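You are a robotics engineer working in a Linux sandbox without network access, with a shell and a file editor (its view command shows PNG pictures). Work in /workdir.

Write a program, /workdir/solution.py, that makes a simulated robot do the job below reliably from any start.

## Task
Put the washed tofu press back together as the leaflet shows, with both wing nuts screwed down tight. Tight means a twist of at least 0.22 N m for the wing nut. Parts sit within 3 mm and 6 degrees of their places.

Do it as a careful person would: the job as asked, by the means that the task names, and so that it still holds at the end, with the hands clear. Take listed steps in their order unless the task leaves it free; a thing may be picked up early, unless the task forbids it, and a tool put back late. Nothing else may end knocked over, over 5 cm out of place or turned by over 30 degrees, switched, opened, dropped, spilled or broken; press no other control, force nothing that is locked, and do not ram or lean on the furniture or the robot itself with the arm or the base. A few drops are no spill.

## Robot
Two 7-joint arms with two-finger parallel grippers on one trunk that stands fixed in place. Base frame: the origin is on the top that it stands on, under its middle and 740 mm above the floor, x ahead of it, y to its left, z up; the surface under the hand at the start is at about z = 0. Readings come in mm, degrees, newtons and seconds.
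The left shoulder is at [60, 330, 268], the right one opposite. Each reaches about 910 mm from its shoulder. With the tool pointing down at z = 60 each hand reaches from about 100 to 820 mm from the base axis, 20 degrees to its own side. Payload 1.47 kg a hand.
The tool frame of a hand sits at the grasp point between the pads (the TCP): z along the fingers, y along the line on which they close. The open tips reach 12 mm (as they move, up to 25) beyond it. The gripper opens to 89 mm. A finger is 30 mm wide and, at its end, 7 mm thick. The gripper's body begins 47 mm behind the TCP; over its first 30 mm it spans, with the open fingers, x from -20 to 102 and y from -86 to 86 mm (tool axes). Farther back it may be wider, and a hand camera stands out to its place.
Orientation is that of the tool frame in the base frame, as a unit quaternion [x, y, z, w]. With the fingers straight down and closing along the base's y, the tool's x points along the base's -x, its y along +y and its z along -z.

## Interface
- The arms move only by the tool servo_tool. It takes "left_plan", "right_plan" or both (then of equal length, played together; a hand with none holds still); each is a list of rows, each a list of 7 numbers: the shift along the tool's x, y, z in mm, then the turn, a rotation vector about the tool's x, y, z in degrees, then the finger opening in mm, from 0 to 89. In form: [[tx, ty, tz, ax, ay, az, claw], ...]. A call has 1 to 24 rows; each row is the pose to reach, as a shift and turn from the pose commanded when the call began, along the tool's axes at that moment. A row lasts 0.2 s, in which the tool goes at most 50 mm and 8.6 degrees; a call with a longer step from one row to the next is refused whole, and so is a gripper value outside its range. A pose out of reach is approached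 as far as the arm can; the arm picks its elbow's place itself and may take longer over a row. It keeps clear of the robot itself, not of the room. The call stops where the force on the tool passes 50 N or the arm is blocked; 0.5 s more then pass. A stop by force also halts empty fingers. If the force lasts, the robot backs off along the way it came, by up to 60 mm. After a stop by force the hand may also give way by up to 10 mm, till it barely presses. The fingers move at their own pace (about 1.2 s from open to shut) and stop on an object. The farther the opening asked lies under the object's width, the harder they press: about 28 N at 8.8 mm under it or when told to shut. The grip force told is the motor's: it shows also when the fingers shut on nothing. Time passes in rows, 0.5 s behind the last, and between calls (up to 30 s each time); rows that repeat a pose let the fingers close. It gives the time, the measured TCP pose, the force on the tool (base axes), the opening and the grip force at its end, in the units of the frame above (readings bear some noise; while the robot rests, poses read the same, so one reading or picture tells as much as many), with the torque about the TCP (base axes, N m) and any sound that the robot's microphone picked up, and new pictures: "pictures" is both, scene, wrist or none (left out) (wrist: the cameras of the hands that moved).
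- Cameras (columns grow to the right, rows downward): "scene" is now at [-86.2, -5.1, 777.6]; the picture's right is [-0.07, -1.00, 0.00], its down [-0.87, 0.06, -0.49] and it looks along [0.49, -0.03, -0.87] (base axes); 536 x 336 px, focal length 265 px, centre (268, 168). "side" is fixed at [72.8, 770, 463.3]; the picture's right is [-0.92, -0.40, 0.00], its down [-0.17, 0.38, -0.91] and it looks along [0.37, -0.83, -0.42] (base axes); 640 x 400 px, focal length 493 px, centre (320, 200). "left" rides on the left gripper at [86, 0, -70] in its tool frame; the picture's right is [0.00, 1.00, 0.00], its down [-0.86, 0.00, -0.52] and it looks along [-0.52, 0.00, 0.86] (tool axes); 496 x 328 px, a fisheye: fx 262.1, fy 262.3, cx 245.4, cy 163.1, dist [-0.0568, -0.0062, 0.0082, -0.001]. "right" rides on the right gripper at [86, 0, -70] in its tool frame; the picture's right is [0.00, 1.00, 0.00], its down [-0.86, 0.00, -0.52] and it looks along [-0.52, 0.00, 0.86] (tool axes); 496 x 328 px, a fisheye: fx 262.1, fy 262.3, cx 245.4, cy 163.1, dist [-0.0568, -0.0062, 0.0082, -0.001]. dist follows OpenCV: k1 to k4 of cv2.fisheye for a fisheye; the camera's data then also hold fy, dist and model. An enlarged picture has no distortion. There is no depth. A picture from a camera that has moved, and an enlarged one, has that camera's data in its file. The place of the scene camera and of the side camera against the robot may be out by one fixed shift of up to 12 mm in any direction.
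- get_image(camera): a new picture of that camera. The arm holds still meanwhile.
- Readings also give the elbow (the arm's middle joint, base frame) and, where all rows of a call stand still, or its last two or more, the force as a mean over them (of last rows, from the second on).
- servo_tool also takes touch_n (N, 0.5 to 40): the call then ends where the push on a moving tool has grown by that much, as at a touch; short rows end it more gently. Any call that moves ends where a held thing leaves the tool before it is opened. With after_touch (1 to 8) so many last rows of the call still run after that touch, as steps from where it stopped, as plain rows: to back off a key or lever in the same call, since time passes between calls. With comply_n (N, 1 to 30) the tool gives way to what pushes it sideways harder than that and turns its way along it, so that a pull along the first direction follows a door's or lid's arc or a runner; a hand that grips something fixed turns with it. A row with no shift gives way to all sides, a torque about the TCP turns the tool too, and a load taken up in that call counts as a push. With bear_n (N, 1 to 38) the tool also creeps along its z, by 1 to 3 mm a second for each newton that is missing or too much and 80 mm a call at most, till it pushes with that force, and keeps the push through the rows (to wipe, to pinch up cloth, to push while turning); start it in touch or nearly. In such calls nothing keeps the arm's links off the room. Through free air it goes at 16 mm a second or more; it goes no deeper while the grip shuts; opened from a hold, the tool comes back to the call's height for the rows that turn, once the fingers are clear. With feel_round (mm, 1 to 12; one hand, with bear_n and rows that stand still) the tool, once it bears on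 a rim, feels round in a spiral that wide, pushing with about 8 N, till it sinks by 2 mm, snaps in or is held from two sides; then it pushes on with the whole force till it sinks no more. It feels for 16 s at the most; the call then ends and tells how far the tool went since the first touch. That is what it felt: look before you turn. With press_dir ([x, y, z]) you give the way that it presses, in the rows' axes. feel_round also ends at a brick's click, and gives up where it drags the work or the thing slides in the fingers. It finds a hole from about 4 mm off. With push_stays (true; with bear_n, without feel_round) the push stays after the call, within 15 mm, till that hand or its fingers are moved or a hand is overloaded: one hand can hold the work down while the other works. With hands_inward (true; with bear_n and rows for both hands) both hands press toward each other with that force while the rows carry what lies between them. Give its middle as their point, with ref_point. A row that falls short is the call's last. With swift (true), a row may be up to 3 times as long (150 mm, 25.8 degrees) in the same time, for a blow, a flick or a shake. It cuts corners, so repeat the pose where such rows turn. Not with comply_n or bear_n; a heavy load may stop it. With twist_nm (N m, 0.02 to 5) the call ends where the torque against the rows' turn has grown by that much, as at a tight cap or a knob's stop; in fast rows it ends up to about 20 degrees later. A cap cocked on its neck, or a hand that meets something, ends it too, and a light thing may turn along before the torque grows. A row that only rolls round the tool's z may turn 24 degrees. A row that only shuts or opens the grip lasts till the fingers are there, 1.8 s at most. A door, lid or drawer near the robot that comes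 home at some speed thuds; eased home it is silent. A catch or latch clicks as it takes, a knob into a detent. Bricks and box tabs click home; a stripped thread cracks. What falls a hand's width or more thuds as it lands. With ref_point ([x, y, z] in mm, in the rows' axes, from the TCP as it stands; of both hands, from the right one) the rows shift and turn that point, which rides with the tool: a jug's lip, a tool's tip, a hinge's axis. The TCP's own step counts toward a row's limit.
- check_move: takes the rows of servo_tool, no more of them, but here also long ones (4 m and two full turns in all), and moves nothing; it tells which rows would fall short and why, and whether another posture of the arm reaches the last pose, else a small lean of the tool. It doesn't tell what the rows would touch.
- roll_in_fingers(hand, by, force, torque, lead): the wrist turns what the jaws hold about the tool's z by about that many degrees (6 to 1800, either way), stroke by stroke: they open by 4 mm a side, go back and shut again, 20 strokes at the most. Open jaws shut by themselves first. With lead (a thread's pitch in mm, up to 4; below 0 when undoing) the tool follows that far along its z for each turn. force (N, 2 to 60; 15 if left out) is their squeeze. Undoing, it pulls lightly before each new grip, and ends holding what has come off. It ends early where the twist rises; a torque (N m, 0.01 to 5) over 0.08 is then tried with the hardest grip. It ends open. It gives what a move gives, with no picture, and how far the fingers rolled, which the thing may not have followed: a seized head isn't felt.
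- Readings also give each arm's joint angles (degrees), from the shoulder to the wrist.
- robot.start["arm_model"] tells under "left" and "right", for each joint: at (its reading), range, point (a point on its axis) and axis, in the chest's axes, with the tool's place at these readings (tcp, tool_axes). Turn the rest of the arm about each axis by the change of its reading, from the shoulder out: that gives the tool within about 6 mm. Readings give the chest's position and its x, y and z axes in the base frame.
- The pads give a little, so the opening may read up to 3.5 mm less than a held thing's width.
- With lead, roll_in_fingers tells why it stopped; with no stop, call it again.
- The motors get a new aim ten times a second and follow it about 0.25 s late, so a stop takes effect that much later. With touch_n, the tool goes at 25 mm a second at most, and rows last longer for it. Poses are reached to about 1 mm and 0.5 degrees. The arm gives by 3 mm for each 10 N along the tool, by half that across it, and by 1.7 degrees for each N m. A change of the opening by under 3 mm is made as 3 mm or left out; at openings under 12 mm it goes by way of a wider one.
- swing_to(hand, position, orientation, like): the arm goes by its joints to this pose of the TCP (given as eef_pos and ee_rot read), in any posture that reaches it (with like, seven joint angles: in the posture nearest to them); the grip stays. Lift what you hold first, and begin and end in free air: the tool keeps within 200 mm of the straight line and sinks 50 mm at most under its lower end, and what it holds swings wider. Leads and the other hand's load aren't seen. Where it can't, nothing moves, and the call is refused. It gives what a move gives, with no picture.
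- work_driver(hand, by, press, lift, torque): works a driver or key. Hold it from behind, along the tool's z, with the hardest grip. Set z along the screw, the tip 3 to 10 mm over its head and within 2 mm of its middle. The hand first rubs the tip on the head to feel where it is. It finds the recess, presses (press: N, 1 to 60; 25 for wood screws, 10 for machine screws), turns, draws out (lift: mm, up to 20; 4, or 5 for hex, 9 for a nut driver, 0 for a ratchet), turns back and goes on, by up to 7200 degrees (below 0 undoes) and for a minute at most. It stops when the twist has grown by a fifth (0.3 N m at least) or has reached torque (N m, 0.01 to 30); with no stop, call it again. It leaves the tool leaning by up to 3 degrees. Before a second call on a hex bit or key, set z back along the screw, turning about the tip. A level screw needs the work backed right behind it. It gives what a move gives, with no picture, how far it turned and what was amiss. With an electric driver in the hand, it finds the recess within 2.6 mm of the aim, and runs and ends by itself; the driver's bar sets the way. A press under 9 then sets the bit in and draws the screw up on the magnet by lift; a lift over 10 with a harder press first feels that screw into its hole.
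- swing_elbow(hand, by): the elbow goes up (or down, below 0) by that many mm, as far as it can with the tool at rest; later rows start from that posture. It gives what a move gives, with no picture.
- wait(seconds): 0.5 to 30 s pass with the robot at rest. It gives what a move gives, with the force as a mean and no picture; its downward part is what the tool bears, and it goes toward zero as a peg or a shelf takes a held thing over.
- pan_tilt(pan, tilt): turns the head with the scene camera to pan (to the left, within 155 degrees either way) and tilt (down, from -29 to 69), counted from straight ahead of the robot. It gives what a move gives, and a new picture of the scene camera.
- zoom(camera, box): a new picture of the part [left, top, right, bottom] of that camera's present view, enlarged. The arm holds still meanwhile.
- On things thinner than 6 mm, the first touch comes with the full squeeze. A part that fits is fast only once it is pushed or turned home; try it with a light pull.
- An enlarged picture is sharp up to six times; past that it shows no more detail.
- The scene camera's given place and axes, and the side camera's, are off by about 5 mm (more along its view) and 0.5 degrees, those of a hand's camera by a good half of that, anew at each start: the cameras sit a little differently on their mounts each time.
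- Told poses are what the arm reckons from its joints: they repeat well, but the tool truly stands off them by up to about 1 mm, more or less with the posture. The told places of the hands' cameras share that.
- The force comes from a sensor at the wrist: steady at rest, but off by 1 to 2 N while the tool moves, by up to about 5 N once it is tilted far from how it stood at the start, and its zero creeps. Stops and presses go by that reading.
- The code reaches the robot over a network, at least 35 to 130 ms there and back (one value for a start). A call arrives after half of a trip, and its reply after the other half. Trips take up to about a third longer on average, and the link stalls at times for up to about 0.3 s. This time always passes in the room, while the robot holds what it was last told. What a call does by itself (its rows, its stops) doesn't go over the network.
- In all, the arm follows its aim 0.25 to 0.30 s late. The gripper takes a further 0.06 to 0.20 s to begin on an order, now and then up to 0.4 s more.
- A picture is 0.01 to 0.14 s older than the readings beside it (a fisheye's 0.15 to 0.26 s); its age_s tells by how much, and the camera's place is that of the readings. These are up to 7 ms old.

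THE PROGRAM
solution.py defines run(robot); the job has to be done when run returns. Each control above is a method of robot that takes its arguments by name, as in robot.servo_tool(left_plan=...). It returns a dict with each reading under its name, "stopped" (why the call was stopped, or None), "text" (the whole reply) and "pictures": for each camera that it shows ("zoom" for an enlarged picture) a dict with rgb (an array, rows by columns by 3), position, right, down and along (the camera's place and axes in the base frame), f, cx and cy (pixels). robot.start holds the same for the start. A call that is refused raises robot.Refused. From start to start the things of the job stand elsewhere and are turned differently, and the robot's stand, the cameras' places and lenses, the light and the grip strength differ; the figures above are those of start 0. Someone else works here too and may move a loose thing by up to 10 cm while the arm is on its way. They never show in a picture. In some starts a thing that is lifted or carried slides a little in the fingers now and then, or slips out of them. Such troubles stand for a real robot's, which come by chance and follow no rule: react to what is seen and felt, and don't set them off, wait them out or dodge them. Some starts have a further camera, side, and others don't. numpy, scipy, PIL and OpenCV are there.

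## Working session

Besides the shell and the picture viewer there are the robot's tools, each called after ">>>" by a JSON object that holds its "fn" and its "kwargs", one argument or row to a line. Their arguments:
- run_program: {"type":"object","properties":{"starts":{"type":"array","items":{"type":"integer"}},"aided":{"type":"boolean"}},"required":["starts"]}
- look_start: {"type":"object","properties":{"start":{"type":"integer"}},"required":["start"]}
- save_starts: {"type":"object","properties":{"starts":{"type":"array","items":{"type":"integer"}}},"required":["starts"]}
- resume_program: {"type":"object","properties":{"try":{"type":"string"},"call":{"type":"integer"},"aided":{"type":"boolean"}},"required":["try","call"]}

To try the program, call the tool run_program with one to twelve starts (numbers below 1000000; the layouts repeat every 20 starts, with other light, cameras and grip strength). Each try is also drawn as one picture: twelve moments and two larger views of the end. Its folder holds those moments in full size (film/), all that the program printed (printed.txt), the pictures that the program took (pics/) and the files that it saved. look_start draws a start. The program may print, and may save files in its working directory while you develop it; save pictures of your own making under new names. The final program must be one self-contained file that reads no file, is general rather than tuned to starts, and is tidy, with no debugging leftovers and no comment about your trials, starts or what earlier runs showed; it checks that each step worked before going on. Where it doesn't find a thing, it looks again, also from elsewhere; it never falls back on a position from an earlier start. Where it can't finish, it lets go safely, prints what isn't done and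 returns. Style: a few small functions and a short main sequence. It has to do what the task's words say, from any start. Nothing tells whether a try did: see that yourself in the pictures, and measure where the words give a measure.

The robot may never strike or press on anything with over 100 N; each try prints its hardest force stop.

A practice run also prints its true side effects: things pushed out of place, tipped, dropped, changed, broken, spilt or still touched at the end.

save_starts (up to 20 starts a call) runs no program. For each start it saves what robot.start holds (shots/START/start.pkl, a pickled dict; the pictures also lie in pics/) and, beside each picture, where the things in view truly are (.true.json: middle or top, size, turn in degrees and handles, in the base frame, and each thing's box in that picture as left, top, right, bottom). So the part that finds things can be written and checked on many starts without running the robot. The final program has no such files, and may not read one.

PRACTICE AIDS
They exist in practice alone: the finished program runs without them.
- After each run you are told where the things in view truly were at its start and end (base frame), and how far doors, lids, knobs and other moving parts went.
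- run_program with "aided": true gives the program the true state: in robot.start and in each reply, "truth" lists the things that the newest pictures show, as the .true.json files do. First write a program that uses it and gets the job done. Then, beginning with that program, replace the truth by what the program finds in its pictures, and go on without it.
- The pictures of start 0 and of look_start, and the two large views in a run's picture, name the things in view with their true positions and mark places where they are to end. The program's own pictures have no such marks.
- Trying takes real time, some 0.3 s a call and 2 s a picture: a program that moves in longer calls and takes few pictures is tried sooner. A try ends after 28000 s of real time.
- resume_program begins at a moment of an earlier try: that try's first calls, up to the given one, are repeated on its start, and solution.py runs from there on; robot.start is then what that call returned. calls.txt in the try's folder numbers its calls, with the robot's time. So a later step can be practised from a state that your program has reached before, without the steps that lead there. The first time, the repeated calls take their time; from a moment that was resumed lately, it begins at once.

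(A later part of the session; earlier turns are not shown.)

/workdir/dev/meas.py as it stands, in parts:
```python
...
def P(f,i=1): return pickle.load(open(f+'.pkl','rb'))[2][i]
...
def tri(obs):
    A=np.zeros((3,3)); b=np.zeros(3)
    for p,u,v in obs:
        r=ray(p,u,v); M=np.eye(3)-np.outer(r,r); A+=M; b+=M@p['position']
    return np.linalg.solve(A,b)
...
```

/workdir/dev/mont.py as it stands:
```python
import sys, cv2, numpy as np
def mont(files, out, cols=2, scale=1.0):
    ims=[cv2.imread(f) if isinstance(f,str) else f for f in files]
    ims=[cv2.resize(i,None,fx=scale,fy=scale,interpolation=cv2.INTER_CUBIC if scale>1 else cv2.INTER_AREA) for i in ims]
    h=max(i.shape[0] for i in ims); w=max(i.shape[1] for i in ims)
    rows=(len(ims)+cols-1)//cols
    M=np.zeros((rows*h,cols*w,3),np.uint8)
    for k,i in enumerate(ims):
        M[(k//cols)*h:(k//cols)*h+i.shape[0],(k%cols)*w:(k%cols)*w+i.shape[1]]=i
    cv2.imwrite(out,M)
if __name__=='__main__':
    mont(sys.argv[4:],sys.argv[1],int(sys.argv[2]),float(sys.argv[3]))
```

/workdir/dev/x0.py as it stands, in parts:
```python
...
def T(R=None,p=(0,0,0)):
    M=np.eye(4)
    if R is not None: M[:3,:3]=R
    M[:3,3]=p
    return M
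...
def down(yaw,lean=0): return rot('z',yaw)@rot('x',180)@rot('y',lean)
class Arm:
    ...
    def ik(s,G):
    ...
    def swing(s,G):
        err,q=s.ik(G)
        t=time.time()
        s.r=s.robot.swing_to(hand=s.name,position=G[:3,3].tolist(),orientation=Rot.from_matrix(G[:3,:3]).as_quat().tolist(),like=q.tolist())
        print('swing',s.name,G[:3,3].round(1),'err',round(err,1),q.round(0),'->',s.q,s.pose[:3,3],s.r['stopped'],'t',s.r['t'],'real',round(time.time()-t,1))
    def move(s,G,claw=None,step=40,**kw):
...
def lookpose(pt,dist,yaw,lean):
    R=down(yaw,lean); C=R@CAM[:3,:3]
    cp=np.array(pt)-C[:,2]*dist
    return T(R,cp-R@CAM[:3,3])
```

View /workdir/tmp/a.png

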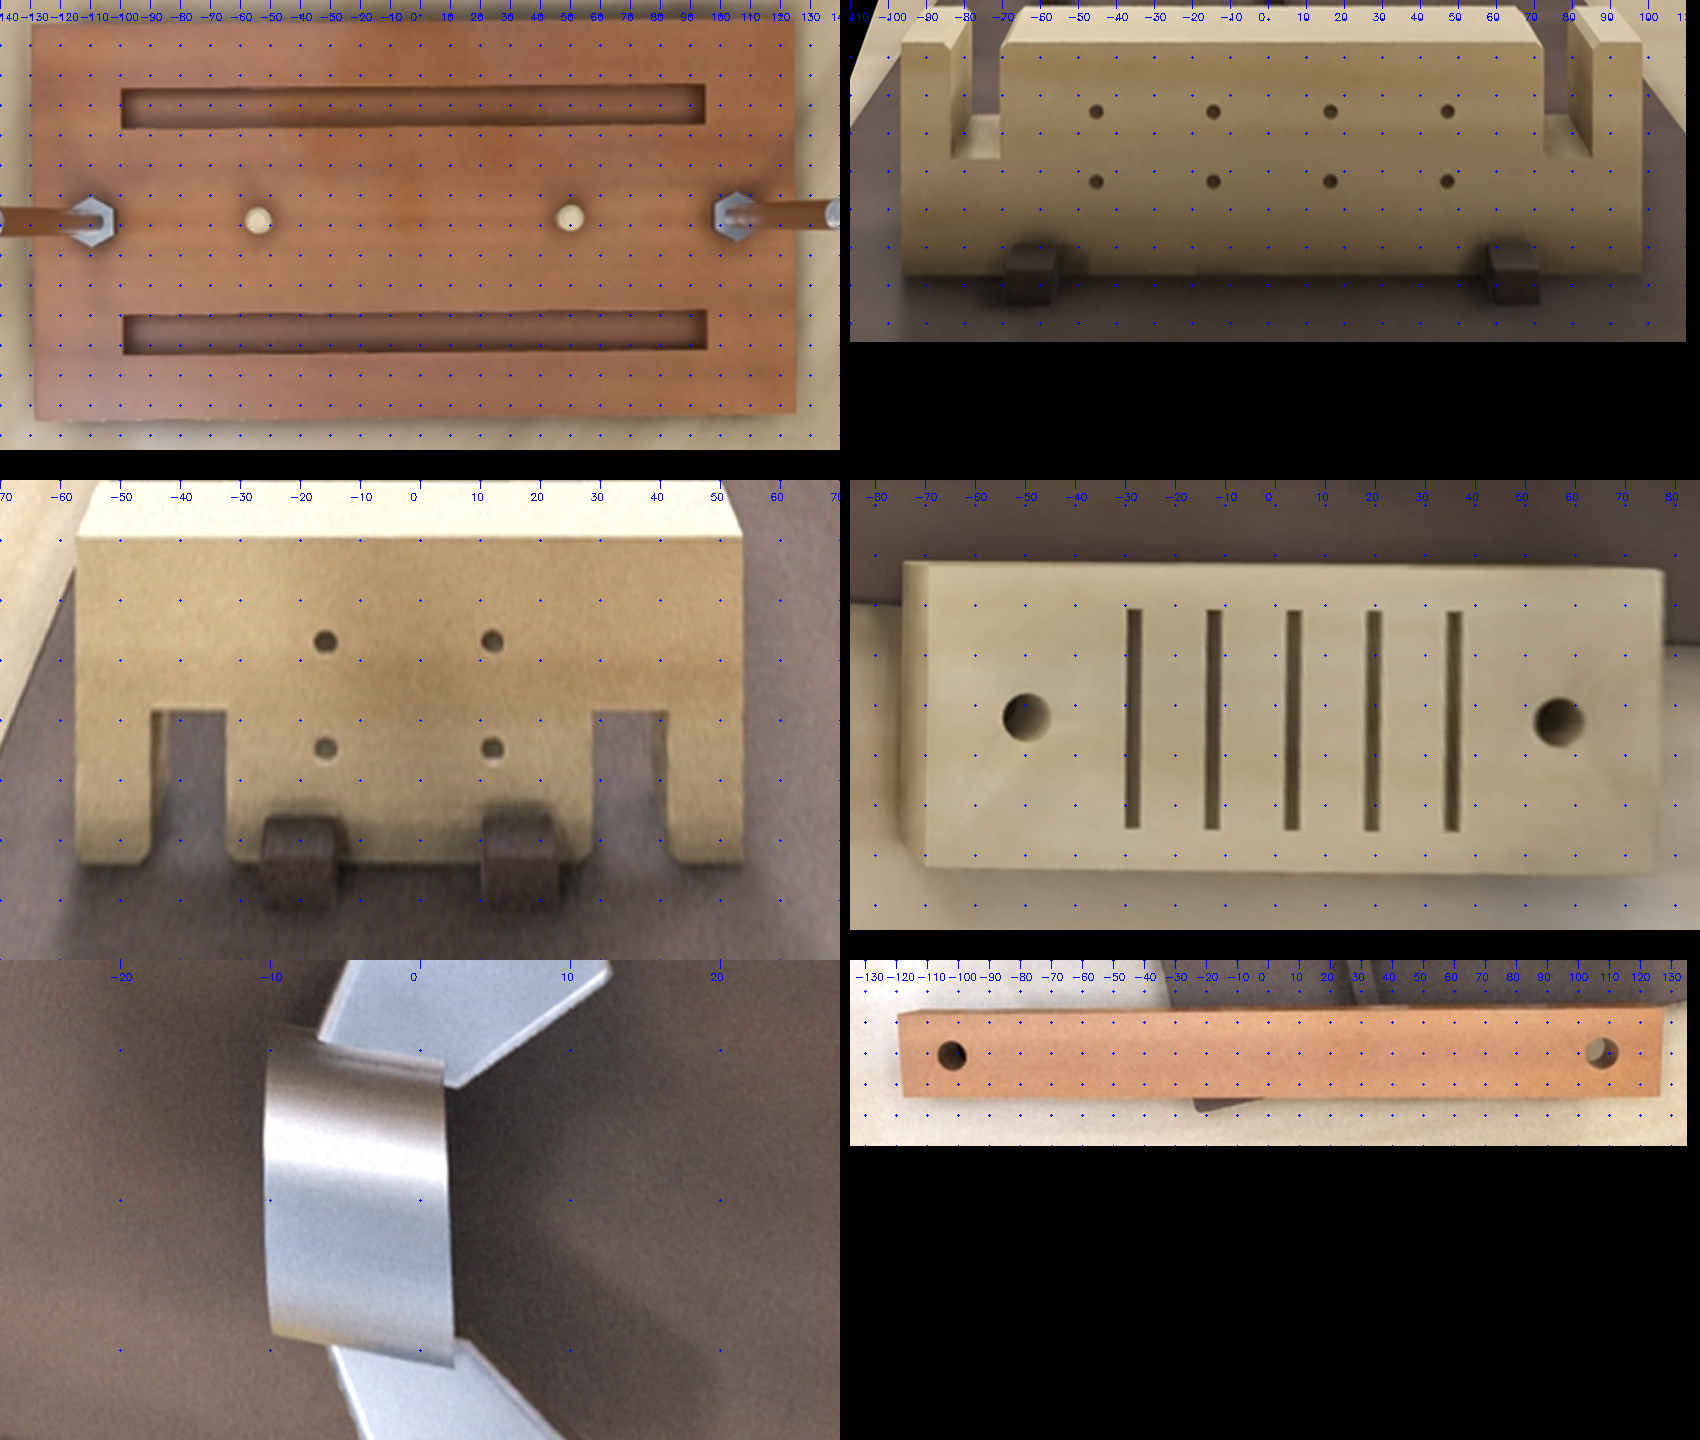

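```bash
cd /workdir; python3 - <<'E'
import pickle,numpy as np
from scipy.spatial.transform import Rotation as Rot
np.set_printoptions(suppress=True,linewidth=200,precision=3)
for arm in ('left','right'):
    ps=[];rs=[]
    for s in range(20):
        d=pickle.load(open(f'shots/{s}/start.pkl','rb')); p=d['pictures'][arm]
        R=Rot.from_quat(d[arm+'_ee_rot']).as_matrix()
        ps.append(R.T@(p['position']-d[arm+'_eef_pos'])); rs.append(R.T@np.array([p['right'],p['down'],p['along']]).T)
        if s<4: print(p['f'],p['cx'],p['cy'],p['dist'])
    print(np.mean(ps,0),np.std(ps,0)); print(np.mean(rs,0),np.std(rs,0).max())
E
cat > dev/p1_geom.py <<'E'
import itertools

import cv2
import numpy as np
from scipy.optimize import least_squares
from scipy.spatial import ConvexHull
from scipy.spatial.transform import Rotation

# ---------------------------------------------------------------- poses (4 x 4 matrices, mm and degrees)

inv = np.linalg.inv
norm = np.linalg.norm


def shift(x=0.0, y=0.0, z=0.0):
    pose = np.eye(4)
    pose[:3, 3] = x, y, z
    return pose


def twist(six):
    """The pose for a shift and a rotation vector."""
    pose = shift(*six[:3])
    pose[:3, :3] = cv2.Rodrigues(np.radians(np.array(six[3:], float)))[0]
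    return pose


def untwist(pose):
    return np.r_[pose[:3, 3], Rotation.from_matrix(pose[:3, :3]).as_rotvec(degrees=True)]


def turn(axis, degrees):
    return twist([0, 0, 0] + [degrees * (axis == name) for name in "xyz"])


def apply(pose, points):
    return np.asarray(points, float) @ pose[:3, :3].T + pose[:3, 3]


def yaw_of(pose):
    return np.degrees(np.arctan2(pose[1, 0], pose[0, 0]))


def tilt_of(pose):
    return np.degrees(np.arccos(np.clip(pose[2, 2], -1, 1)))


def gap_between(a, b):
    """Distance and angle between two poses."""
    six = untwist(inv(a) @ b)
    return norm(six[:3]), norm(six[3:])


def unit(vectors):
    return vectors / np.maximum(norm(vectors, axis=-1, keepdims=True), 1e-9)


# ---------------------------------------------------------------- shapes

def circle(centre, radius, count=24, plane=(0, 1)):
    angles = np.arange(count) * 2 * np.pi / count
    points = np.tile(np.array(centre, float), (count, 1))
    points[:, plane[0]] += radius * np.cos(angles)
    points[:, plane[1]] += radius * np.sin(angles)
    return points


def rectangle(x, y, z, half_x, half_y):
    return [(x + a * half_x, y + b * half_y, z) for a, b in ((-1, -1), (1, -1), (1, 1), (-1, 1))]


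def box_corners(xs, ys, zs):
    return np.array(list(itertools.product(xs, ys, zs)), float)


class Shape:
    """A thing's visible edges, sampled as points with directions, and its convex solids."""

    def __init__(self, spacing=2.0):
        self.spacing = spacing
        self.points, self.ways, self.rods, self.solids = np.zeros((0, 3)), np.zeros((0, 3)), [], []
        self.corners = np.zeros((0, 3))

    def edge(self, a, b):
        a, b = np.array(a, float), np.array(b, float)
        count = max(1, int(round(norm(b - a) / self.spacing)))
        steps = (np.arange(count)[:, None] + 0.5) / count
        self.points = np.vstack([self.points, a + steps * (b - a)])
        self.ways = np.vstack([self.ways, np.tile(unit(b - a), (count, 1))])

    def loop(self, corners):
        for a, b in zip(corners, np.roll(corners, -1, 0)):
            self.edge(a, b)

    def solid(self, corners):
        corners = np.array(corners, float)
        self.solids.append(np.unique(ConvexHull(corners).equations.round(5), axis=0))
        self.corners = np.vstack([self.corners, corners])

    def block(self, half_x, half_y, low, high):
        foot, top = rectangle(0, 0, low, half_x, half_y), rectangle(0, 0, high, half_x, half_y)
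        self.loop(foot)
        self.loop(top)
        for a, b in zip(foot, top):
            self.edge(a, b)
        self.solid(foot + top)

    def rod(self, x, radius, low, high):
        """An upright cylinder, whose outline depends on the view."""
        self.rods.append((x, radius, low, high))
        self.solid(np.vstack([circle((x, 0, z), radius, 12) for z in (low, high)]))

    def edges_from(self, eye):
        points, ways = [self.points], [self.ways]
        for x, radius, low, high in self.rods:
            to_eye = eye[:2] - (x, 0)
            spread = np.arccos(min(1.0, radius / max(norm(to_eye), 1e-6)))
            heights = np.arange(low + self.spacing / 2, high, self.spacing)
            for angle in np.arctan2(to_eye[1], to_eye[0]) + np.array([-spread, spread]):
                line = np.tile([x + radius * np.cos(angle), radius * np.sin(angle), 0], (len(heights), 1))
                line[:, 2] = heights
                points.append(line)
                ways.append(np.tile([0, 0, 1.0], (len(heights), 1)))
        return np.vstack(points), np.vstack(ways)

    def hides(self, eye, points, margin):
        """Which points lie behind a solid, grown by the margin, as seen from the eye."""
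        hidden = np.zeros(len(points), bool)
        for planes in self.solids:
            start = planes[:, :3] @ eye + planes[:, 3] - margin
            rate = (points - eye) @ planes[:, :3].T
            cross = -start / np.where(np.abs(rate) < 1e-9, 1e-9, rate)
            enter = np.where(rate <= -1e-9, cross, 0).max(1)
            leave = np.where(rate > -1e-9, cross, 1).min(1)
            hidden |= np.maximum(enter, 0) < np.minimum(leave, 1)
        return hidden

    def distance(self, points):
        """A lower bound of each point's distance from the shape; below zero inside it."""
        return np.min([(points @ planes[:, :3].T + planes[:, 3]).max(1) for planes in self.solids], axis=0)
E
cat > dev/parm.py <<'E'
from p1_geom import *
D=dict(top=28,gy=36.6,gw=6.4,gl=95.6,gd=6,px=51,pr=4,ph=36,sx=105,sr=4,sh=136,pt=2.6,
 f_hx=50.5,f_hr=4.5,f_sp=15.2,f_sw=1.5,f_sl=20.3,
 l_ni=69.6,l_no=82.4,l_nz=30,l_c=1.5,l_hx1=15.2,l_hx2=45.6,l_hz1=24,l_hz2=42,l_hr=2,
 s_ni=30.6,s_no=43.4,s_nz=25.5,s_c=1.5,s_hx=14,s_hz1=19,s_hz2=37,s_hr=2,
 d_t=10,d_bx=38,d_by=10,b_hx=105,b_hr=4.8,
 n_r=9,n_h=12,n_hole=4.5,n_t=2,n_x0=9,n_z0=3.4,n_x1=17,n_z1=6,n_x2=21.5,n_z2=15.5,n_x3=21,n_z3=20.5,n_x4=15.5,n_z4=22,n_x5=8,n_z5=12.5)
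def base(D):
    s=Shape(); s.block(125,65,0,D['top'])
    for g in (-1,1):
        s.loop(rectangle(0,g*D['gy'],D['top'],D['gl'],D['gw']))
        s.rod(g*D['sx'],D['sr'],D['top']+8,D['sh']-1)
        s.loop(circle((g*D['sx'],0,D['sh']),3.4,12))
        s.solid(np.vstack([circle((g*D['sx'],0,z),8,6) for z in (D['top'],D['top']+6)]))
        s.loop(circle((g*D['px'],0,D['ph']),D['pr'],12))
    return s
def floor(D):
    s=Shape(); s.block(69,29,0,12)
    for g in (-1,1): s.loop(circle((g*D['f_hx'],0,12),D['f_hr'],16))
    for k in range(-2,3): s.loop(rectangle(k*D['f_sp'],0,12,D['f_sw'],D['f_sl']))
    return s
def wall(L,H,ni,no,nz,c,holes,hr,flip):
    s=Shape()
    half=[(ni-c,H),(ni,H-c),(ni,nz),(no,nz),(no,H-c),(no+c,H),(L,H),(L,0)]
    pr=half+[(-x,z) for x,z in half[::-1]]
    Z=(lambda z:H-z) if flip else (lambda z:z)
    for y in (-6,6):
        s.loop([(x,y,Z(z)) for x,z in pr])
        for x,z in holes: s.loop(circle((x,y,z),hr,8,(0,2)))
    for x,z in pr: s.edge((x,-6,Z(z)),(x,6,Z(z)))
    for poly in ([(-L,0),(L,0),(L,nz),(-L,nz)],[(ni,0),(-ni,0),(-ni,H-c),(-ni+c,H),(ni-c,H),(ni,H-c)],[(no,0),(L,0),(L,H),(no+c,H),(no,H-c)],[(-no,0),(-L,0),(-L,H),(-no-c,H),(-no,H-c)]):
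        s.solid([(x,y,Z(z)) for x,z in poly for y in (-6,6)])
    return s
def long(D): return wall(95,60,D['l_ni'],D['l_no'],D['l_nz'],D['l_c'],[(g*x,z) for g in(-1,1) for x in (D['l_hx1'],D['l_hx2']) for z in (D['l_hz1'],D['l_hz2'])],D['l_hr'],0)
def short(D): return wall(56,55,D['s_ni'],D['s_no'],55-D['s_nz'],D['s_c'],[(g*D['s_hx'],z) for g in(-1,1) for z in (D['s_hz1'],D['s_hz2'])],D['s_hr'],1)
def lid(D):
    s=Shape(); s.block(69,30,0,D['d_t']); s.block(D['d_bx'],D['d_by'],D['d_t'],66); return s
def bar(D):
    s=Shape(); s.block(122,14,0,16)
    for g in (-1,1):
        for z in (0,16): s.loop(circle((g*D['b_hx'],0,z),D['b_hr'],16))
    return s
def nut(D):
    s=Shape(.8); s.rod(0,D['n_r'],0,D['n_h'])
    for z in (0,D['n_h']):
        s.loop(circle((0,0,z),D['n_r'],48)); s.loop(circle((0,0,z),D['n_hole'],32))
    for g in (-1,1):
        pr=[(g*D['n_x%d'%i],D['n_z%d'%i]) for i in range(6)]
        for y in (-1,1):
            for a,b in zip(pr,pr[1:]): s.edge((a[0],y*D['n_t'],a[1]),(b[0],y*D['n_t'],b[1]))
        s.solid([(x,y*D['n_t'],z) for x,z in pr for y in (-1,1)])
    return s
E
cat > dev/p3_fit.py <<'E'
from p1_geom import *
# ---------------------------------------------------------------- pictures and edge fitting

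class View:
    """A picture without distortion, with the pose of its camera."""

    def __init__(self, picture, correction=np.eye(4), blockers=()):
        told = shift(*picture["position"])
        axes = np.array([picture["right"], picture["down"], picture["along"]]).T
        told[:3, :3] = Rotation.from_matrix(axes).as_matrix()
        self.told, self.pose = told, told @ correction
        self.f, self.centre = picture["f"], np.array([picture["cx"], picture["cy"]]) - 0.5
        self.rgb = picture["rgb"].astype(np.float32)
        self.smooth = cv2.GaussianBlur(self.rgb, (0, 0), 0.7)
        self.blockers = list(blockers)

    def project(self, points):
        local = apply(inv(self.pose), points)
        return local[..., :2] / np.maximum(local[..., 2:], 1.0) * self.f + self.centre

    def contains(self, pixels, border=3):
        return ((pixels > border) & (pixels < np.array(self.rgb.shape[1::-1]) - 1 - border)).all(-1)

    def sample(self, pixels):
        pixels = pixels.astype(np.float32)
        return cv2.remap(self.smooth, pixels[..., 0], pixels[..., 1], cv2.INTER_CUBIC,
                         borderMode=cv2.BORDER_REPLICATE)

    def blocked(self, points, others=()):
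        """Which points are hidden by the hand or by the other things."""
        hidden = np.zeros(len(points), bool)
        for shape, pose in self.blockers + list(others):
            back = inv(pose)
            hidden |= shape.hides(apply(back, self.pose[:3, 3]), apply(back, points), 1.0)
        return hidden

    def visible_edges(self, shape, pose, others=()):
        eye = apply(inv(pose), self.pose[:3, 3])
        points, ways = shape.edges_from(eye)
        keep = self.contains(self.project(apply(pose, points)))
        keep &= np.abs((unit(points - eye) * ways).sum(1)) < 0.96
        points, ways = points[keep], ways[keep]
        keep = ~shape.hides(eye, points, -0.08) & ~self.blocked(apply(pose, points), others)
        return points[keep], ways[keep]

    def match_edges(self, points, ways, reach):
        """For each edge point: its pixel, its normal, and the offset and strength of the edge found along that."""
        pixels = self.project(points)
        along = unit(self.project(points + 0.1 * ways) - pixels)
        normals = along[:, ::-1] * (1, -1)
        steps = np.arange(-np.ceil(reach) - 1.5, np.ceil(reach) + 1.6, 0.5)
        line = pixels[:, None] + steps[:, None] * normals[:, None]
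        profile = sum(self.sample(line + side * along[:, None]) for side in (-1.5, 0, 1.5)) / 3
        slope = norm(profile[:, 2:] - profile[:, :-2], axis=2) / (profile[:, 1:-1].mean(2) + 100) * 100
        before, here, after = slope[:, :-2], slope[:, 1:-1], slope[:, 2:]
        places = steps[2:-2] + 0.25 * np.clip((after - before) / np.maximum(2 * here - before - after, 1e-6), -1, 1)
        merit = ((here >= before) & (here > after)) * np.minimum(here, 30) * np.exp(-2 * (places / reach) ** 2)
        best = np.arange(len(points)), merit.argmax(1)
        return pixels, normals, places[best], here[best] * (merit[best] > 0)


def fit(shape, guess, views, spread, reach=3.0, others=()):
    """Refines a pose on the edges in the views.

    spread is how far the guess may be out along and about the shape's axes, reach how far (mm) edges are sought.
    Gives the pose, the share of its edges that were found, and the information that the edges held.
    """
    prior = np.diag(1.0 / np.square(spread))
    pose, share, information = guess, 0.0, np.zeros((6, 6))
    for stage in range(8):
        if stage % 3 == 0:
            edges = [view.visible_edges(shape, pose, others) for view in views]
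        rows, offsets, weights, limits, hits = [], [], [], [], []
        for view, (points, ways) in zip(views, edges):
            if len(points) == 0:
                continue
            scale = view.f / np.median(norm(apply(pose, points) - view.pose[:3, 3], axis=1))
            width = max(2.0, 0.5 * scale, reach * scale * 0.62 ** stage)
            pixels, normals, offset, strength = view.match_edges(apply(pose, points), ways @ pose[:3, :3].T, width)
            moved = [view.project(apply(pose @ twist(0.05 * step), points)) for step in np.eye(6)]
            rows.append(np.stack([((m - pixels) * normals).sum(1) / 0.05 for m in moved], 1))
            offsets.append(offset)
            weights.append(np.clip((strength - 1.5) / 6, 0, 1))
            limits.append(np.full(len(offset), width / 4))
            hits.append((strength > 3) & (np.abs(offset) < max(1.0, 0.3 * scale)))
        if sum(map(len, rows)) < 12:
            return guess, 0.0, information
        rows, offsets, weights, limits = map(np.concatenate, (rows, offsets, weights, limits))
        step = np.zeros(6)
        for loose in (3, 1.5, 1, 1):
            weight = weights / (1 + ((offsets - rows @ step) / (loose * limits)) ** 2) / (2 * limits) ** 2
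            information = (rows.T * weight) @ rows
            step = np.linalg.solve(information + prior,
                                   rows.T @ (weight * offsets) - prior @ untwist(inv(guess) @ pose))
        pose, share = pose @ twist(step), np.concatenate(hits).mean()
    return pose, share, information
E
cat > dev/dbg.py <<'E'
import cv2,numpy as np
from p1_geom import *
def overlay(view,items,scale=1.0,others=()):
    im=cv2.resize(view.rgb[...,::-1].astype(np.uint8),None,fx=scale,fy=scale,interpolation=cv2.INTER_CUBIC)
    for shape,pose in items:
        p,w=view.visible_edges(shape,pose,others)
        if not len(p): continue
        px,n,o,st=view.match_edges(apply(pose,p),w@pose[:3,:3].T,2.5)
        for q,oo,s in zip(px,o,st):
            c=(0,200,0) if s>3 and abs(oo)<1 else (0,0,255)
            q=((q+.5)*scale-.5).round().astype(int)
            im[max(q[1],0):q[1]+1+(scale>1.2),max(q[0],0):q[0]+1+(scale>1.2)]=c
    return im
E
cat > dev/t1.py <<'E'
from meas import P,a,d
from p3_fit import *
import parm,dbg
from mont import mont
D=parm.D
F=Shape()
for g in(-1,1): F.solid(box_corners((-16,16),(g*43,g*62),(-50,14)))
CAM=np.eye(4); CAM[:3,:3]=np.array([[0,1,0],[-.857,0,-.515],[-.515,0,.857]]).T; CAM[:3,3]=86.2,0,-70.5
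def V(f,i=1):
    v=View(P(f,i)); v.blockers=[(F,v.told@inv(CAM))]; return v
pz=lambda x,y,z,yaw:shift(x,y,z)@turn('z',yaw)
jobs=[('base',[V(a+'L0'),V(a+'L1'),V(a+'L2')],pz(350,-33,0,34)),
('floor',[V(d+'L5')],pz(187,252,11,85)@turn('x',-9)@shift(0,0,-6)),
('long',[V(a+'L3'),V(a+'L4')],pz(363,275,8,-92)),
('short',[V(d+'R0'),V(d+'R1')],pz(292,-261,8,0)),
('lid',[V(d+'R2'),V(d+'R3'),V(d+'R4'),V(d+'R5')],pz(382,-452,8,77)),
('bar',[V(d+'R4'),V(d+'R5')],pz(484,-462,20,77)@turn('y',-6)@turn('x',8)@shift(0,0,-8)),
('nut',[V(d+'R6',2),V(d+'R7',2)],pz(246,-458,17,-88)@turn('x',90)@turn('z',-20)@shift(0,0,-11))]
if __name__=='__main__':
  ims=[]
  for name,views,g in jobs:
    sh=getattr(parm,name)(D)
    for v in views:
        best=max((fit(sh,g@twist([dx,dy,0,0,0,0]),[v],[5,5,5,5,5,5],reach=4) for dx in(-3,0,3) for dy in (-3,0,3)),key=lambda r:r[1])
        print(name,untwist(inv(g)@best[0]),best[0][:3,3],round(best[1],2))
        ims.append(dbg.overlay(v,[(sh,best[0])],0.85))
  mont(ims,'/workdir/tmp/a.png',4,1)
E
cd dev; python3 t1.py
```

```text
262.1 245.4 163.1 [-0.057 -0.006  0.008 -0.001]
262.1 245.4 163.1 [-0.057 -0.006  0.008 -0.001]
262.1 245.4 163.1 [-0.057 -0.006  0.008 -0.001]
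262.1 245.4 163.1 [-0.057 -0.006  0.008 -0.001]
[ 86.249  -0.007 -70.548] [0.376 0.41  0.181]
[[-0.    -0.856 -0.517]
 [ 1.     0.    -0.   ]
 [ 0.    -0.517  0.856]] 0.0010582538829268368
262.1 245.4 163.1 [-0.057 -0.006  0.008 -0.001]
262.1 245.4 163.1 [-0.057 -0.006  0.008 -0.001]
262.1 245.4 163.1 [-0.057 -0.006  0.008 -0.001]
262.1 245.4 163.1 [-0.057 -0.006  0.008 -0.001]
[ 86.132  -0.15  -70.392] [0.593 0.592 0.171]
[[ 0.    -0.856 -0.517]
 [ 1.     0.    -0.   ]
 [ 0.    -0.517  0.856]] 0.0009866709272835664
base [-1.56  0.39  3.91  0.07  0.26  0.5 ] [348.49 -33.55   3.91] 0.91
base [ 0.63  2.1   3.6  -0.24  0.36  0.33] [349.35 -30.91   3.6 ] 0.9
base [ 1.76 -1.32  5.17  0.09 -0.24  0.54] [352.2  -33.11   5.17] 0.94
floor [-3.93 -0.21  8.17  0.8  -0.27  0.56] [186.53 248.09  13.18] 0.9
long [ 0.63  3.89  7.48 -0.39  0.06 -0.13] [366.87 274.23  15.48] 0.88
long [ 0.25 -2.59  9.34 -0.43  0.82 -0.12] [360.4  274.84  17.34] 0.92
short [-1.77 -1.21  3.03 -0.62 -0.07  0.02] [ 290.23 -262.21   11.03] 0.97
short [ 2.39  0.74  4.93 -0.26 -0.98  0.17] [ 294.39 -260.26   12.93] 0.99
lid [ 1.24 -6.53  5.98 -2.64  0.01  0.02] [ 388.65 -452.26   13.98] 0.69
lid [ 0.12  1.05  6.   -0.05  1.01  0.1 ] [ 381.01 -451.65   14.  ] 0.88
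lid [1.21 0.69 5.95 0.81 0.35 0.15] [ 381.6  -450.67   13.95] 0.82
lid [ 0.32 -1.68  4.15  0.95 -1.38 -0.18] [ 383.71 -452.07   12.15] 0.84
bar [0.5  1.14 2.27 1.06 1.28 0.13] [ 482.36 -460.52   14.56] 0.97
bar [ 0.75 -4.2  -1.17 -5.83 -0.39  0.48] [ 487.2  -460.94   10.47] 0.96
nut [-4.05 12.88 -4.56 -6.52 -3.8  -7.77] [ 261.57 -458.06   30.49] 0.23
nut [ 4.6   2.56  0.66 -0.29 -3.65  0.39] [ 256.51 -462.83   17.83] 0.23
```

View /workdir/tmp/a.png

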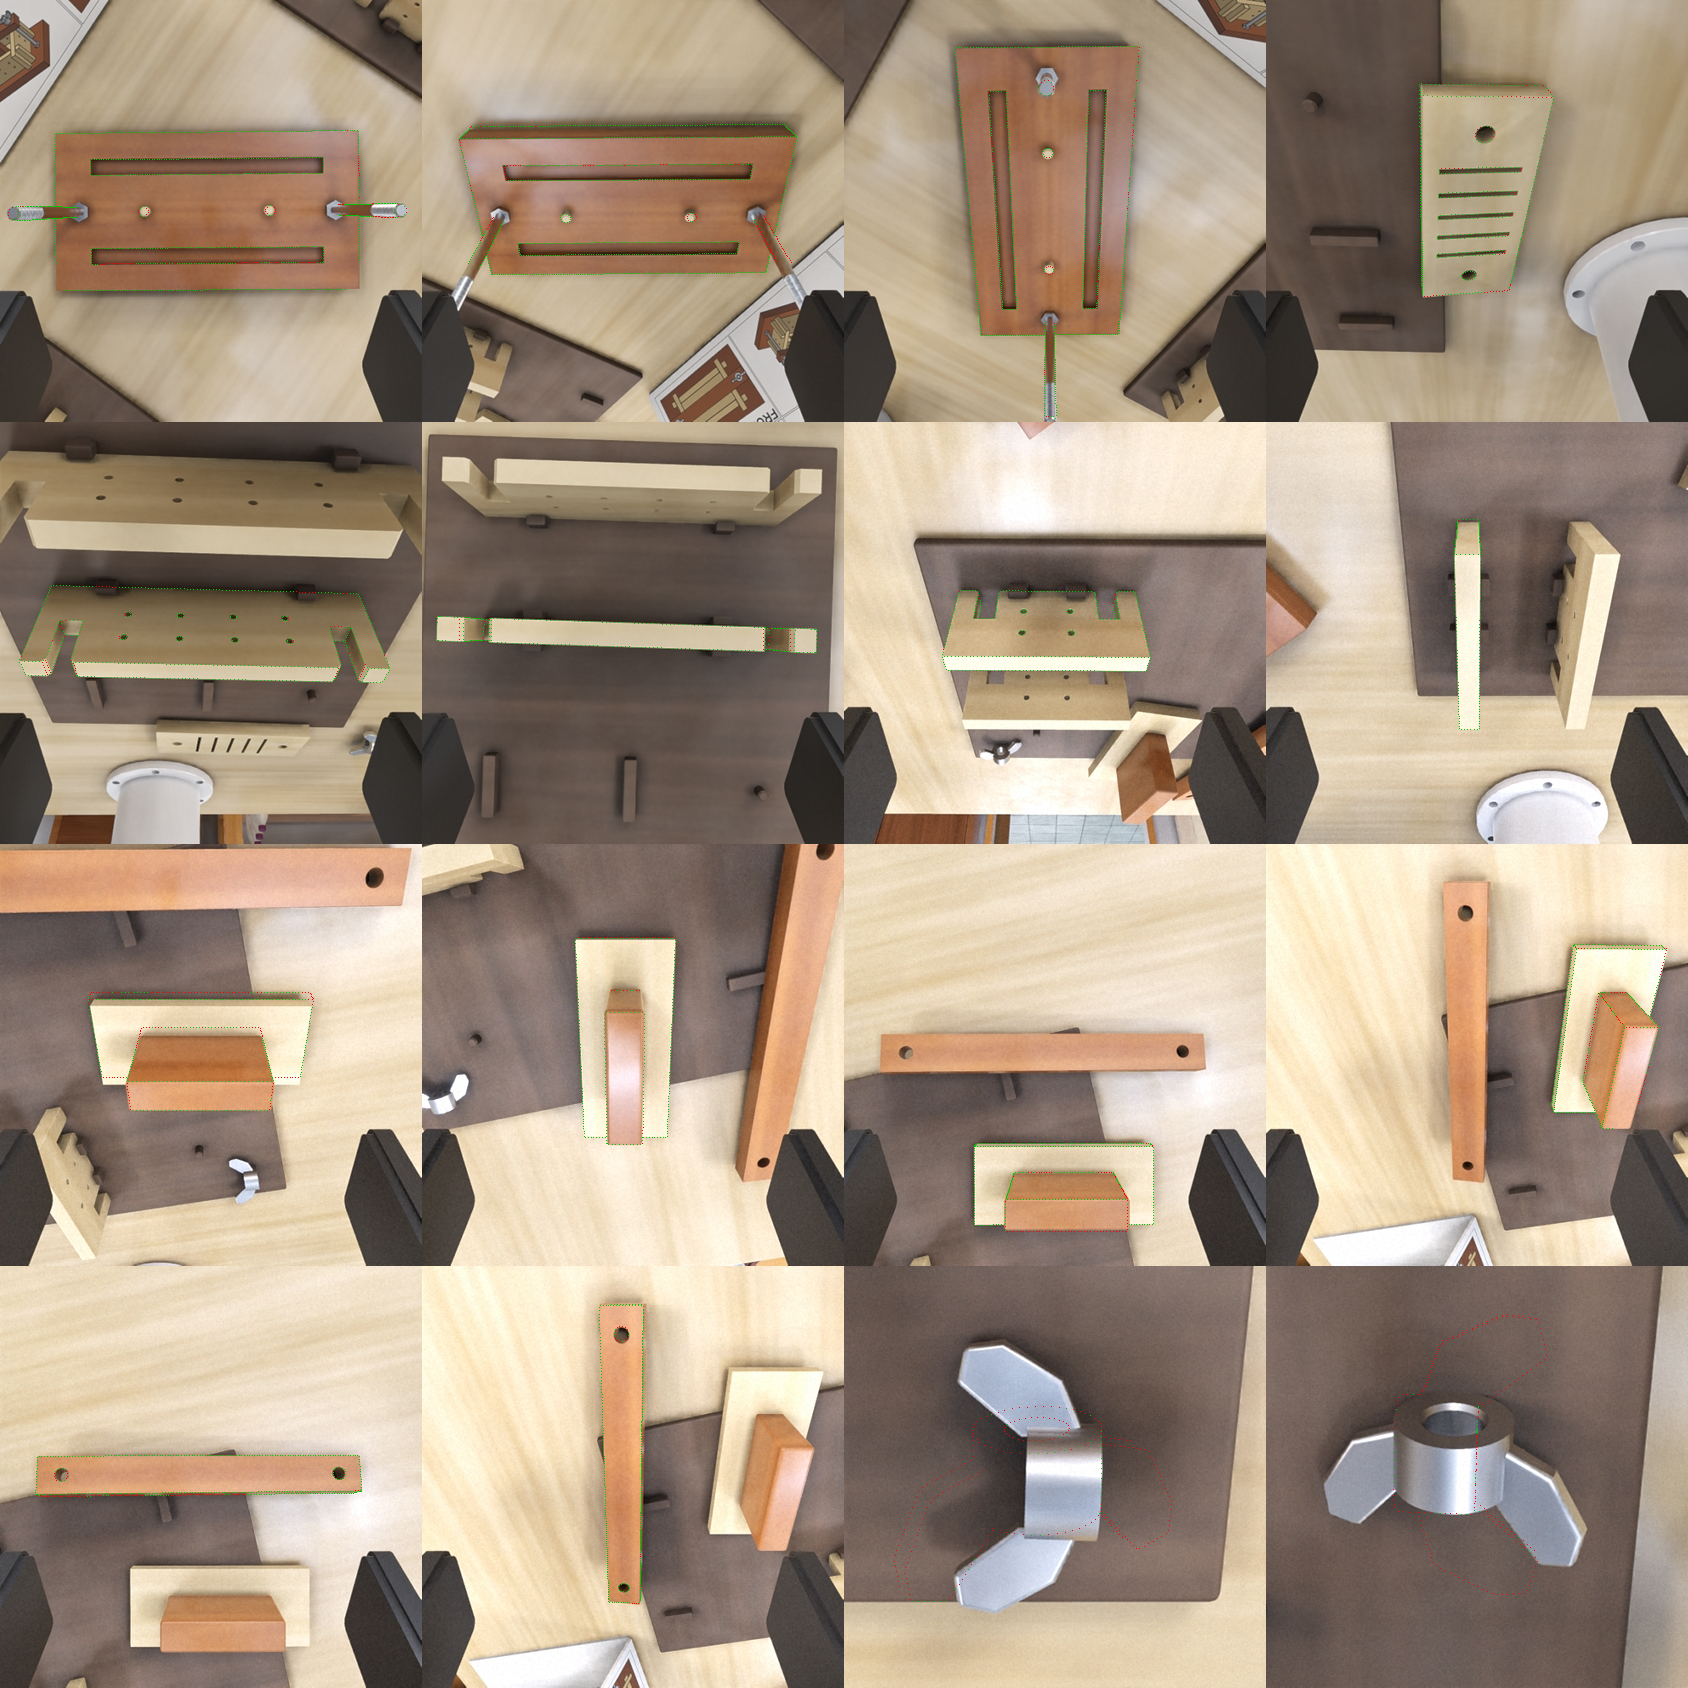

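```bash
cd /workdir; cat dev/x0.py - > solution.py <<'E'
def run(robot):
    L=Arm(robot,'left'); R=Arm(robot,'right')
    def box_for(p,pts):
        Rm=np.array([p['right'],p['down'],p['along']]); X=(np.array(pts)-p['position'])@Rm.T
        th=np.arctan2(np.hypot(X[:,0],X[:,1]),X[:,2]); k=p['dist']
        td=th*(1+k[0]*th**2+k[1]*th**4+k[2]*th**6+k[3]*th**8); uv=X[:,:2]/np.hypot(X[:,0],X[:,1])[:,None]*td[:,None]*p['f']+[p['cx'],p['cy']]
        lo=np.clip(uv.min(0),0,[486,318]); hi=np.clip(uv.max(0),lo+10,[496,328]); return [*lo,*hi]
    def shot(a,name,spots):
        robot.wait(seconds=0.5)
        r=robot.get_image(camera=a.name); out=[r['pictures'][a.name]]
        for pt,rad in spots:
            pts=[np.array(pt)+rad*(i*out[0]['right']+j*out[0]['down']) for i in(-1,1) for j in(-1,1)]
            r=robot.zoom(camera=a.name,box=[float(x) for x in box_for(out[0],pts)]); out.append(r['pictures']['zoom'])
        pickle.dump((a.r[a.name+'_eef_pos'],a.r[a.name+'_ee_rot'],out),open(name+'.pkl','wb'))
    def go(a,G):
        if a.ik(G)[0]>10: print('no ik'); return False
        try: a.swing(G); return True
        except robot.Refused as e: print('refused',e); return False
    R.swing(T(down(-60),[300,-450,330]))
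    u=np.array([np.cos(np.radians(34.5)),np.sin(np.radians(34.5)),0]); B=np.array([351,-34,25])
    for i,(off,d,yaw,lean) in enumerate([(0,300,-56,31),(0,300,124,0),(0,330,34,0),(0,330,-146,0),(0,420,-56,31),(0,300,-56,-20),(40,260,34,0),(-40,260,-146,0)]):
        if go(L,lookpose(B+off*u,d,yaw,lean)): shot(L,'B%d'%i,[(B,140),(B+70*u,70),(B-70*u,70),(B+105*u+[0,0,100],35),(B-105*u+[0,0,100],35)])
    go(L,T(down(0),[350,300,250]))
    W=np.array([363,275,38]); u=np.array([0.035,1,0])
    for i,(off,d,yaw,lean) in enumerate([(0,200,0,-15),(0,200,180,-15),(60,170,0,-15)]):
        if go(L,lookpose(W+off*u,d,yaw,lean)): shot(L,'W%d'%i,[(W,105),(W+65*u,45),(W-65*u,45)])
    W=np.array([187,252,15]); u=np.array([0.09,1,0])
    for i,(off,d,yaw,lean) in enumerate([(0,200,-90,-10),(0,200,0,-20)]):
        if go(L,lookpose(W+off*u,d,yaw,lean)): shot(L,'F%d'%i,[(W,80),(W+40*u,40),(W-40*u,40)])
    go(L,T(down(0),[350,300,250]))
    for i,(claw) in enumerate([89,60,44,28,18,12]):
        L.move(L.pose,claw); L.move(L.pose,claw); print(L.r['left_finger_gap'])
        r=robot.zoom(camera='left',box=[100,160,396,328]); r2=robot.zoom(camera='left',box=[0,0,496,328])
        pickle.dump((L.r['left_eef_pos'],L.r['left_ee_rot'],[r['pictures']['zoom'],r2['pictures']['zoom']],L.r['left_finger_gap']),open('G%d.pkl'%i,'wb'))
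    print({k:v for k,v in r2['pictures']['zoom'].items() if k!='rgb'})
    W=np.array([292,-261,36]); u=np.array([1,0,0])
    for i,(off,d,yaw,lean) in enumerate([(0,180,90,-20),(20,190,60,-15)]):
        if go(R,lookpose(W+off*u,d,yaw,lean)): shot(R,'S%d'%i,[(W,65),(W+35*u,35),(W-35*u,35)])
    W=np.array([382,-452,35])
    for i,(off,d,yaw,lean) in enumerate([(0,210,-13,-15),(0,210,77,0),(0,210,120,0)]):
        if go(R,lookpose(W,d,yaw,lean)): shot(R,'D%d'%i,[(W,85)])
    W=np.array([484,-462,24]); u=np.array([0.225,.974,0])
    for i,(off,d,yaw,lean) in enumerate([(0,230,-13,20),(0,230,-13,0)]):
        if go(R,lookpose(W,d,yaw,lean)): shot(R,'X%d'%i,[(W,135),(W+100*u,35),(W-100*u,35)])
    W=np.array([246,-458,17])
    for i,(off,d,yaw,lean) in enumerate([(0,170,0,0),(0,170,-90,0),(0,200,90,-20),(0,170,-160,20),(0,170,45,0)]):
        if go(R,lookpose(W,d,yaw,lean)): shot(R,'N%d'%i,[(W,32)])
    W=np.array([357,-357,8])
    if go(R,lookpose(W,420,0,20)): shot(R,'BO',[(W,190)])
E
sed -i 's/^        print(.swing.*$/        if s.r["stopped"]: print("stopped",s.r["stopped"])/; s/^        print(.move.*$/        pass/' solution.py
```

```text
(no output)
```

>>> {"fn": "run_program", "kwargs": {
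  "starts": [0]
}}

```text
start 0: the program ran to its end; ended at 141 s after 177 calls; force stops 0; side effects: none; picture: runs/006_start0/film.png
truly, at the start (base frame, mm): tofu press base middle [351.0, -34.0, 68.0], turned 34.0 degrees; slotted floor middle [187.0, 252.0, 11.0], turned 85.0 degrees; long side wall middle [363.0, 275.0, 38.0], turned -92.0 degrees; short end wall middle [292.0, -261.0, 36.0], turned 0.0 degrees; long side wall middle [443.0, 272.0, 38.0], turned -92.0 degrees; short end wall middle [292.0, -326.0, 36.0], turned 0.0 degrees; pressing lid middle [382.0, -452.0, 41.0], turned -103.0 degrees; cross bar middle [484.0, -462.0, 20.0], turned 77.0 degrees; wing nut middle [172.0, 116.0, 9.0], turned 171.0 degrees; wing nut middle [246.0, -458.0, 17.0], turned 178.0 degrees; tofu press leaflet middle [622.0, -40.0, 133.0], turned -90.0 degrees; second tofu press board middle [357.0, -357.0, 9.0], turned -90.0 degrees; first tofu press board middle [348.0, 276.0, 9.0], turned -92.0 degrees
truly, at the end (base frame, mm): tofu press base middle [351.0, -34.0, 68.0], turned 34.0 degrees; slotted floor middle [187.0, 252.0, 11.0], turned 85.0 degrees; long side wall middle [363.0, 275.0, 38.0], turned -92.0 degrees; short end wall middle [292.0, -261.0, 36.0], turned 0.0 degrees; long side wall middle [443.0, 272.0, 38.0], turned -92.0 degrees; short end wall middle [292.0, -326.0, 36.0], turned 0.0 degrees; pressing lid middle [382.0, -452.0, 41.0], turned -103.0 degrees; cross bar middle [484.0, -462.0, 20.0], turned 77.0 degrees; wing nut middle [172.0, 116.0, 9.0], turned 171.0 degrees; wing nut middle [246.0, -458.0, 17.0], turned 178.0 degrees; first tofu press board middle [348.0, 276.0, 9.0], turned -92.0 degrees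; second tofu press board middle [357.0, -357.0, 9.0], turned -90.0 degrees
88.9
60.1
43.9
28.1
18.0
11.9
{'position': array([436. , 299.3, 320.5]), 'right': array([-0., -1.,  0.]), 'down': array([-0.86,  0.  ,  0.52]), 'along': array([-0.52, -0.  , -0.86]), 'f': 115.7, 'cx': 247.8, 'cy': 247.8, 'age_s': 0.243}
no ik
```

```bash
cd /workdir/dev; cat > t2.py <<'E'
import pickle,sys,glob
from p3_fit import *
import parm,dbg
from mont import mont
np.set_printoptions(suppress=True,linewidth=200,precision=2)
D=dict(parm.D); D['top']=25; D['ph']=33
e='/workdir/runs/006_start0/'
F=Shape()
for g in(-1,1): F.solid(box_corners((-16,16),(g*43,g*62),(-50,14)))
CAM=np.eye(4); CAM[:3,:3]=np.array([[0,1,0],[-.856,0,-.517],[-.517,0,.856]]).T; CAM[:3,3]=86.2,0,-70.5
def VS(f):
    out=[]
    for p in pickle.load(open(e+f+'.pkl','rb'))[2][1:]:
        v=View(p,shift(0,0,0) @ (shift(1,0,8.5) if f[0] in 'BWF' and f!='BO' else shift(0,0,5.5))); v.blockers=[(F,v.told@inv(CAM))]; out.append(v)
    return out
pz=lambda x,y,z,yaw:shift(x,y,z)@turn('z',yaw)
jobs={'base':('B',8,pz(351,-34,0,34.4),'top gy gw gl px pr ph sx sr'),
'floor':('F',2,pz(187,252,11,85)@turn('x',-9)@shift(0,0,-6),'f_hx f_hr f_sp f_sw f_sl'),
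'long':('W',3,pz(363,275,8,-92),'l_ni l_no l_nz l_c l_hx1 l_hx2 l_hz1 l_hz2 l_hr'),
'short':('S',2,pz(292,-261,8,0),'s_ni s_no s_nz s_c s_hx s_hz1 s_hz2 s_hr'),
'lid':('D',3,pz(382,-452,8,77),'d_t d_bx d_by'),
'bar':('X',2,pz(484,-462,20,77)@turn('y',-5)@turn('x',8)@shift(0,0,-8),'b_hx b_hr'),
'nut':('N',5,pz(246,-458,17,-92)@turn('x',90)@turn('z',20)@shift(0,0,-11),'n_h n_hole n_t n_z0 n_x1 n_z1 n_x2 n_z2 n_x3 n_z3 n_x4 n_z4 n_x5 n_z5')}
def ba(name):
    pre,n,g,keys=jobs[name]; keys=keys.split()
    sets=[VS(pre+str(i)) for i in range(n) if glob.glob(e+pre+str(i)+'.pkl')]
    mk=getattr(parm,name); sh=mk(D); poses=[]
    for vs in sets:
        st=[g@twist([dx,dy,0,0,0,0]) for dx in(-3,0,3) for dy in (-3,0,3)]
        if name=='nut': st=[g@twist([dx,0,dz,0,0,r]) for dx in(-2,2) for dz in (-2,2) for r in (0,-40)]
        poses.append(max((fit(sh,s,vs[:1],[3,3,3,2,2,5],reach=3) for s in st),key=lambda r:r[1])[0])
    for it in range(5):
        sh=mk(D); rows=[];res=[];W=[]
        for si,vs in enumerate(sets):
            poses[si]=fit(sh,poses[si],vs,[3]*6,reach=1.2)[0]; pose=poses[si]
            for v in vs:
                eye=apply(inv(pose),v.pose[:3,3]); P,w=sh.edges_from(eye)
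                keep=v.contains(v.project(apply(pose,P)))&~sh.hides(eye,P,-.08)&~v.blocked(apply(pose,P))&(np.abs((unit(P-eye)*w).sum(1))<.96)
                if keep.sum()<3: continue
                sc=v.f/np.median(norm(apply(pose,P[keep])-v.pose[:3,3],axis=1))
                px,nr,o,st=v.match_edges(apply(pose,P[keep]),w[keep]@pose[:3,:3].T,max(2.5,sc*(1.5 if it<2 else .8)))
                J=np.zeros((keep.sum(),len(keys)+6*len(sets)))
                for k,key in enumerate(keys):
                    for h in (1e-3,-1e-3):
                        D2=dict(D); D2[key]+=h; P2=mk(D2).edges_from(eye)[0]
                        if len(P2)==len(P): J[:,k]=((v.project(apply(pose,P2[keep]))-px)*nr).sum(1)/h; break
                for k,s in enumerate(np.eye(6)): J[:,len(keys)+6*si+k]=((v.project(apply(pose@twist(.01*s),P[keep]))-px)*nr).sum(1)/.01
                rows.append(J); res.append(o); W.append(np.clip((st-2)/6,0,1)/(1+(o/max(1,sc*(.7 if it<3 else .3)))**2))
        J=np.vstack(rows); r=np.concatenate(res); W=np.concatenate(W)
        H=(J.T*W)@J+np.eye(J.shape[1])*.5; x=np.linalg.solve(H,J.T@(W*r))
        for k,key in enumerate(keys): D[key]+=x[k]
        for si in range(len(sets)): poses[si]=poses[si]@twist(x[len(keys)+6*si:][:6])
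    print(name,{k:round(float(D[k]),2) for k in keys},'rms',np.sqrt((W*r*r).sum()/W.sum()).round(2))
    for p in poses: print('   ',untwist(inv(g)@p))
    return [dbg.overlay(v,[(mk(D),p)],1) for vs,p in zip(sets,poses) for v in vs]
if __name__=='__main__':
    for n in sys.argv[1:]:
        pickle.dump(ba(n),open('/workdir/tmp/%s.pkl'%n,'wb'))
E
time python3 t2.py base floor long short lid bar nut; python3 - <<'E'
import pickle
from mont import mont
L=lambda n:pickle.load(open('/workdir/tmp/%s.pkl'%n,'rb'))
mont([L('base')[6],L('base')[11],L('base')[33],L('long')[1],L('lid')[0],L('short')[1],L('nut')[0],L('nut')[1],L('nut')[2]],'/workdir/tmp/a.png',3,1)
E
```

```text
base {'top': 23.51, 'gy': 37.14, 'gw': 6.7, 'gl': 95.95, 'px': 50.09, 'pr': 4.22, 'ph': 31.28, 'sx': 104.3, 'sr': 3.96} rms 0.35
    [-2.29  2.36 -0.48  0.25  0.04  0.07]
    [ 1.15 -0.71  0.72  0.12  0.06  0.1 ]
    [ 0.39 -0.89  1.1   0.02  1.26  0.17]
    [ 1.21  2.33  0.34  0.1  -0.07  0.11]
    [-2.31  2.11 -0.36  0.17  0.15  0.1 ]
    [-1.77  1.47  1.13  0.25 -0.03  0.06]
    [-2.3  -0.91  0.63  0.13  0.28  0.11]
    [ 1.13  2.45  0.39  0.13 -0.12  0.11]
floor {'f_hx': 50.11, 'f_hr': 4.65, 'f_sp': 15.07, 'f_sw': 1.39, 'f_sl': 20.83} rms 0.59
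    [ 1.43  2.22  1.9  -0.   -0.45  0.45]
    [-1.15  2.03  1.64 -0.28 -0.43  0.37]
long {'l_ni': 69.72, 'l_no': 82.21, 'l_nz': 30.01, 'l_c': 1.97, 'l_hx1': 15.0, 'l_hx2': 44.97, 'l_hz1': 23.99, 'l_hz2': 41.99, 'l_hr': 1.92} rms 0.35
    [ 1.64 -1.97  1.42 -0.39  0.01 -0.14]
    [-1.55 -1.11  1.05  0.   -0.05 -0.11]
    [ 1.78 -1.92  1.76 -0.4  -0.   -0.16]
short {'s_ni': 30.66, 's_no': 43.51, 's_nz': 25.89, 's_c': 2.06, 's_hx': 14.0, 's_hz1': 19.29, 's_hz2': 37.36, 's_hr': 2.01} rms 0.39
    [-2.07 -5.07 -0.61 -0.32 -0.03  0.09]
    [-3.56 -3.66 -1.55 -0.1   0.05 -0.01]
lid {'d_t': 11.16, 'd_bx': 38.79, 'd_by': 9.67} rms 0.4
    [ 0.71  5.38 -2.37  1.45  0.23  0.25]
    [-2.77  1.59 -0.16 -0.12  0.09  0.16]
    [-3.19 -1.15 -1.16 -1.17  0.69  0.01]
bar {'b_hx': 104.12, 'b_hr': 4.98} rms 0.34
    [ 0.36  0.56 -2.61 -0.37  0.25  0.16]
    [ 0.87  2.23 -2.1   0.51  0.42  0.26]
nut {'n_h': 13.83, 'n_hole': 5.25, 'n_t': 1.11, 'n_z0': 4.54, 'n_x1': 16.86, 'n_z1': 5.63, 'n_x2': 23.01, 'n_z2': 18.34, 'n_x3': 22.6, 'n_z3': 22.82, 'n_x4': 18.15, 'n_z4': 23.57, 'n_x5': 6.36, 'n_z5': 14.01} rms 1.47
    [  0.67   0.98   2.28 -10.12  -0.68 -50.42]
    [-10.11  -7.92  -0.6    3.2   -0.87  -1.83]
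    [  2.2   -4.64   2.03   8.59  -1.31 -33.43]
    [  5.59 -21.56   9.83  -8.91   8.36 -26.73]
real	0m20.707s
user	0m21.815s
sys	0m0.492s
```

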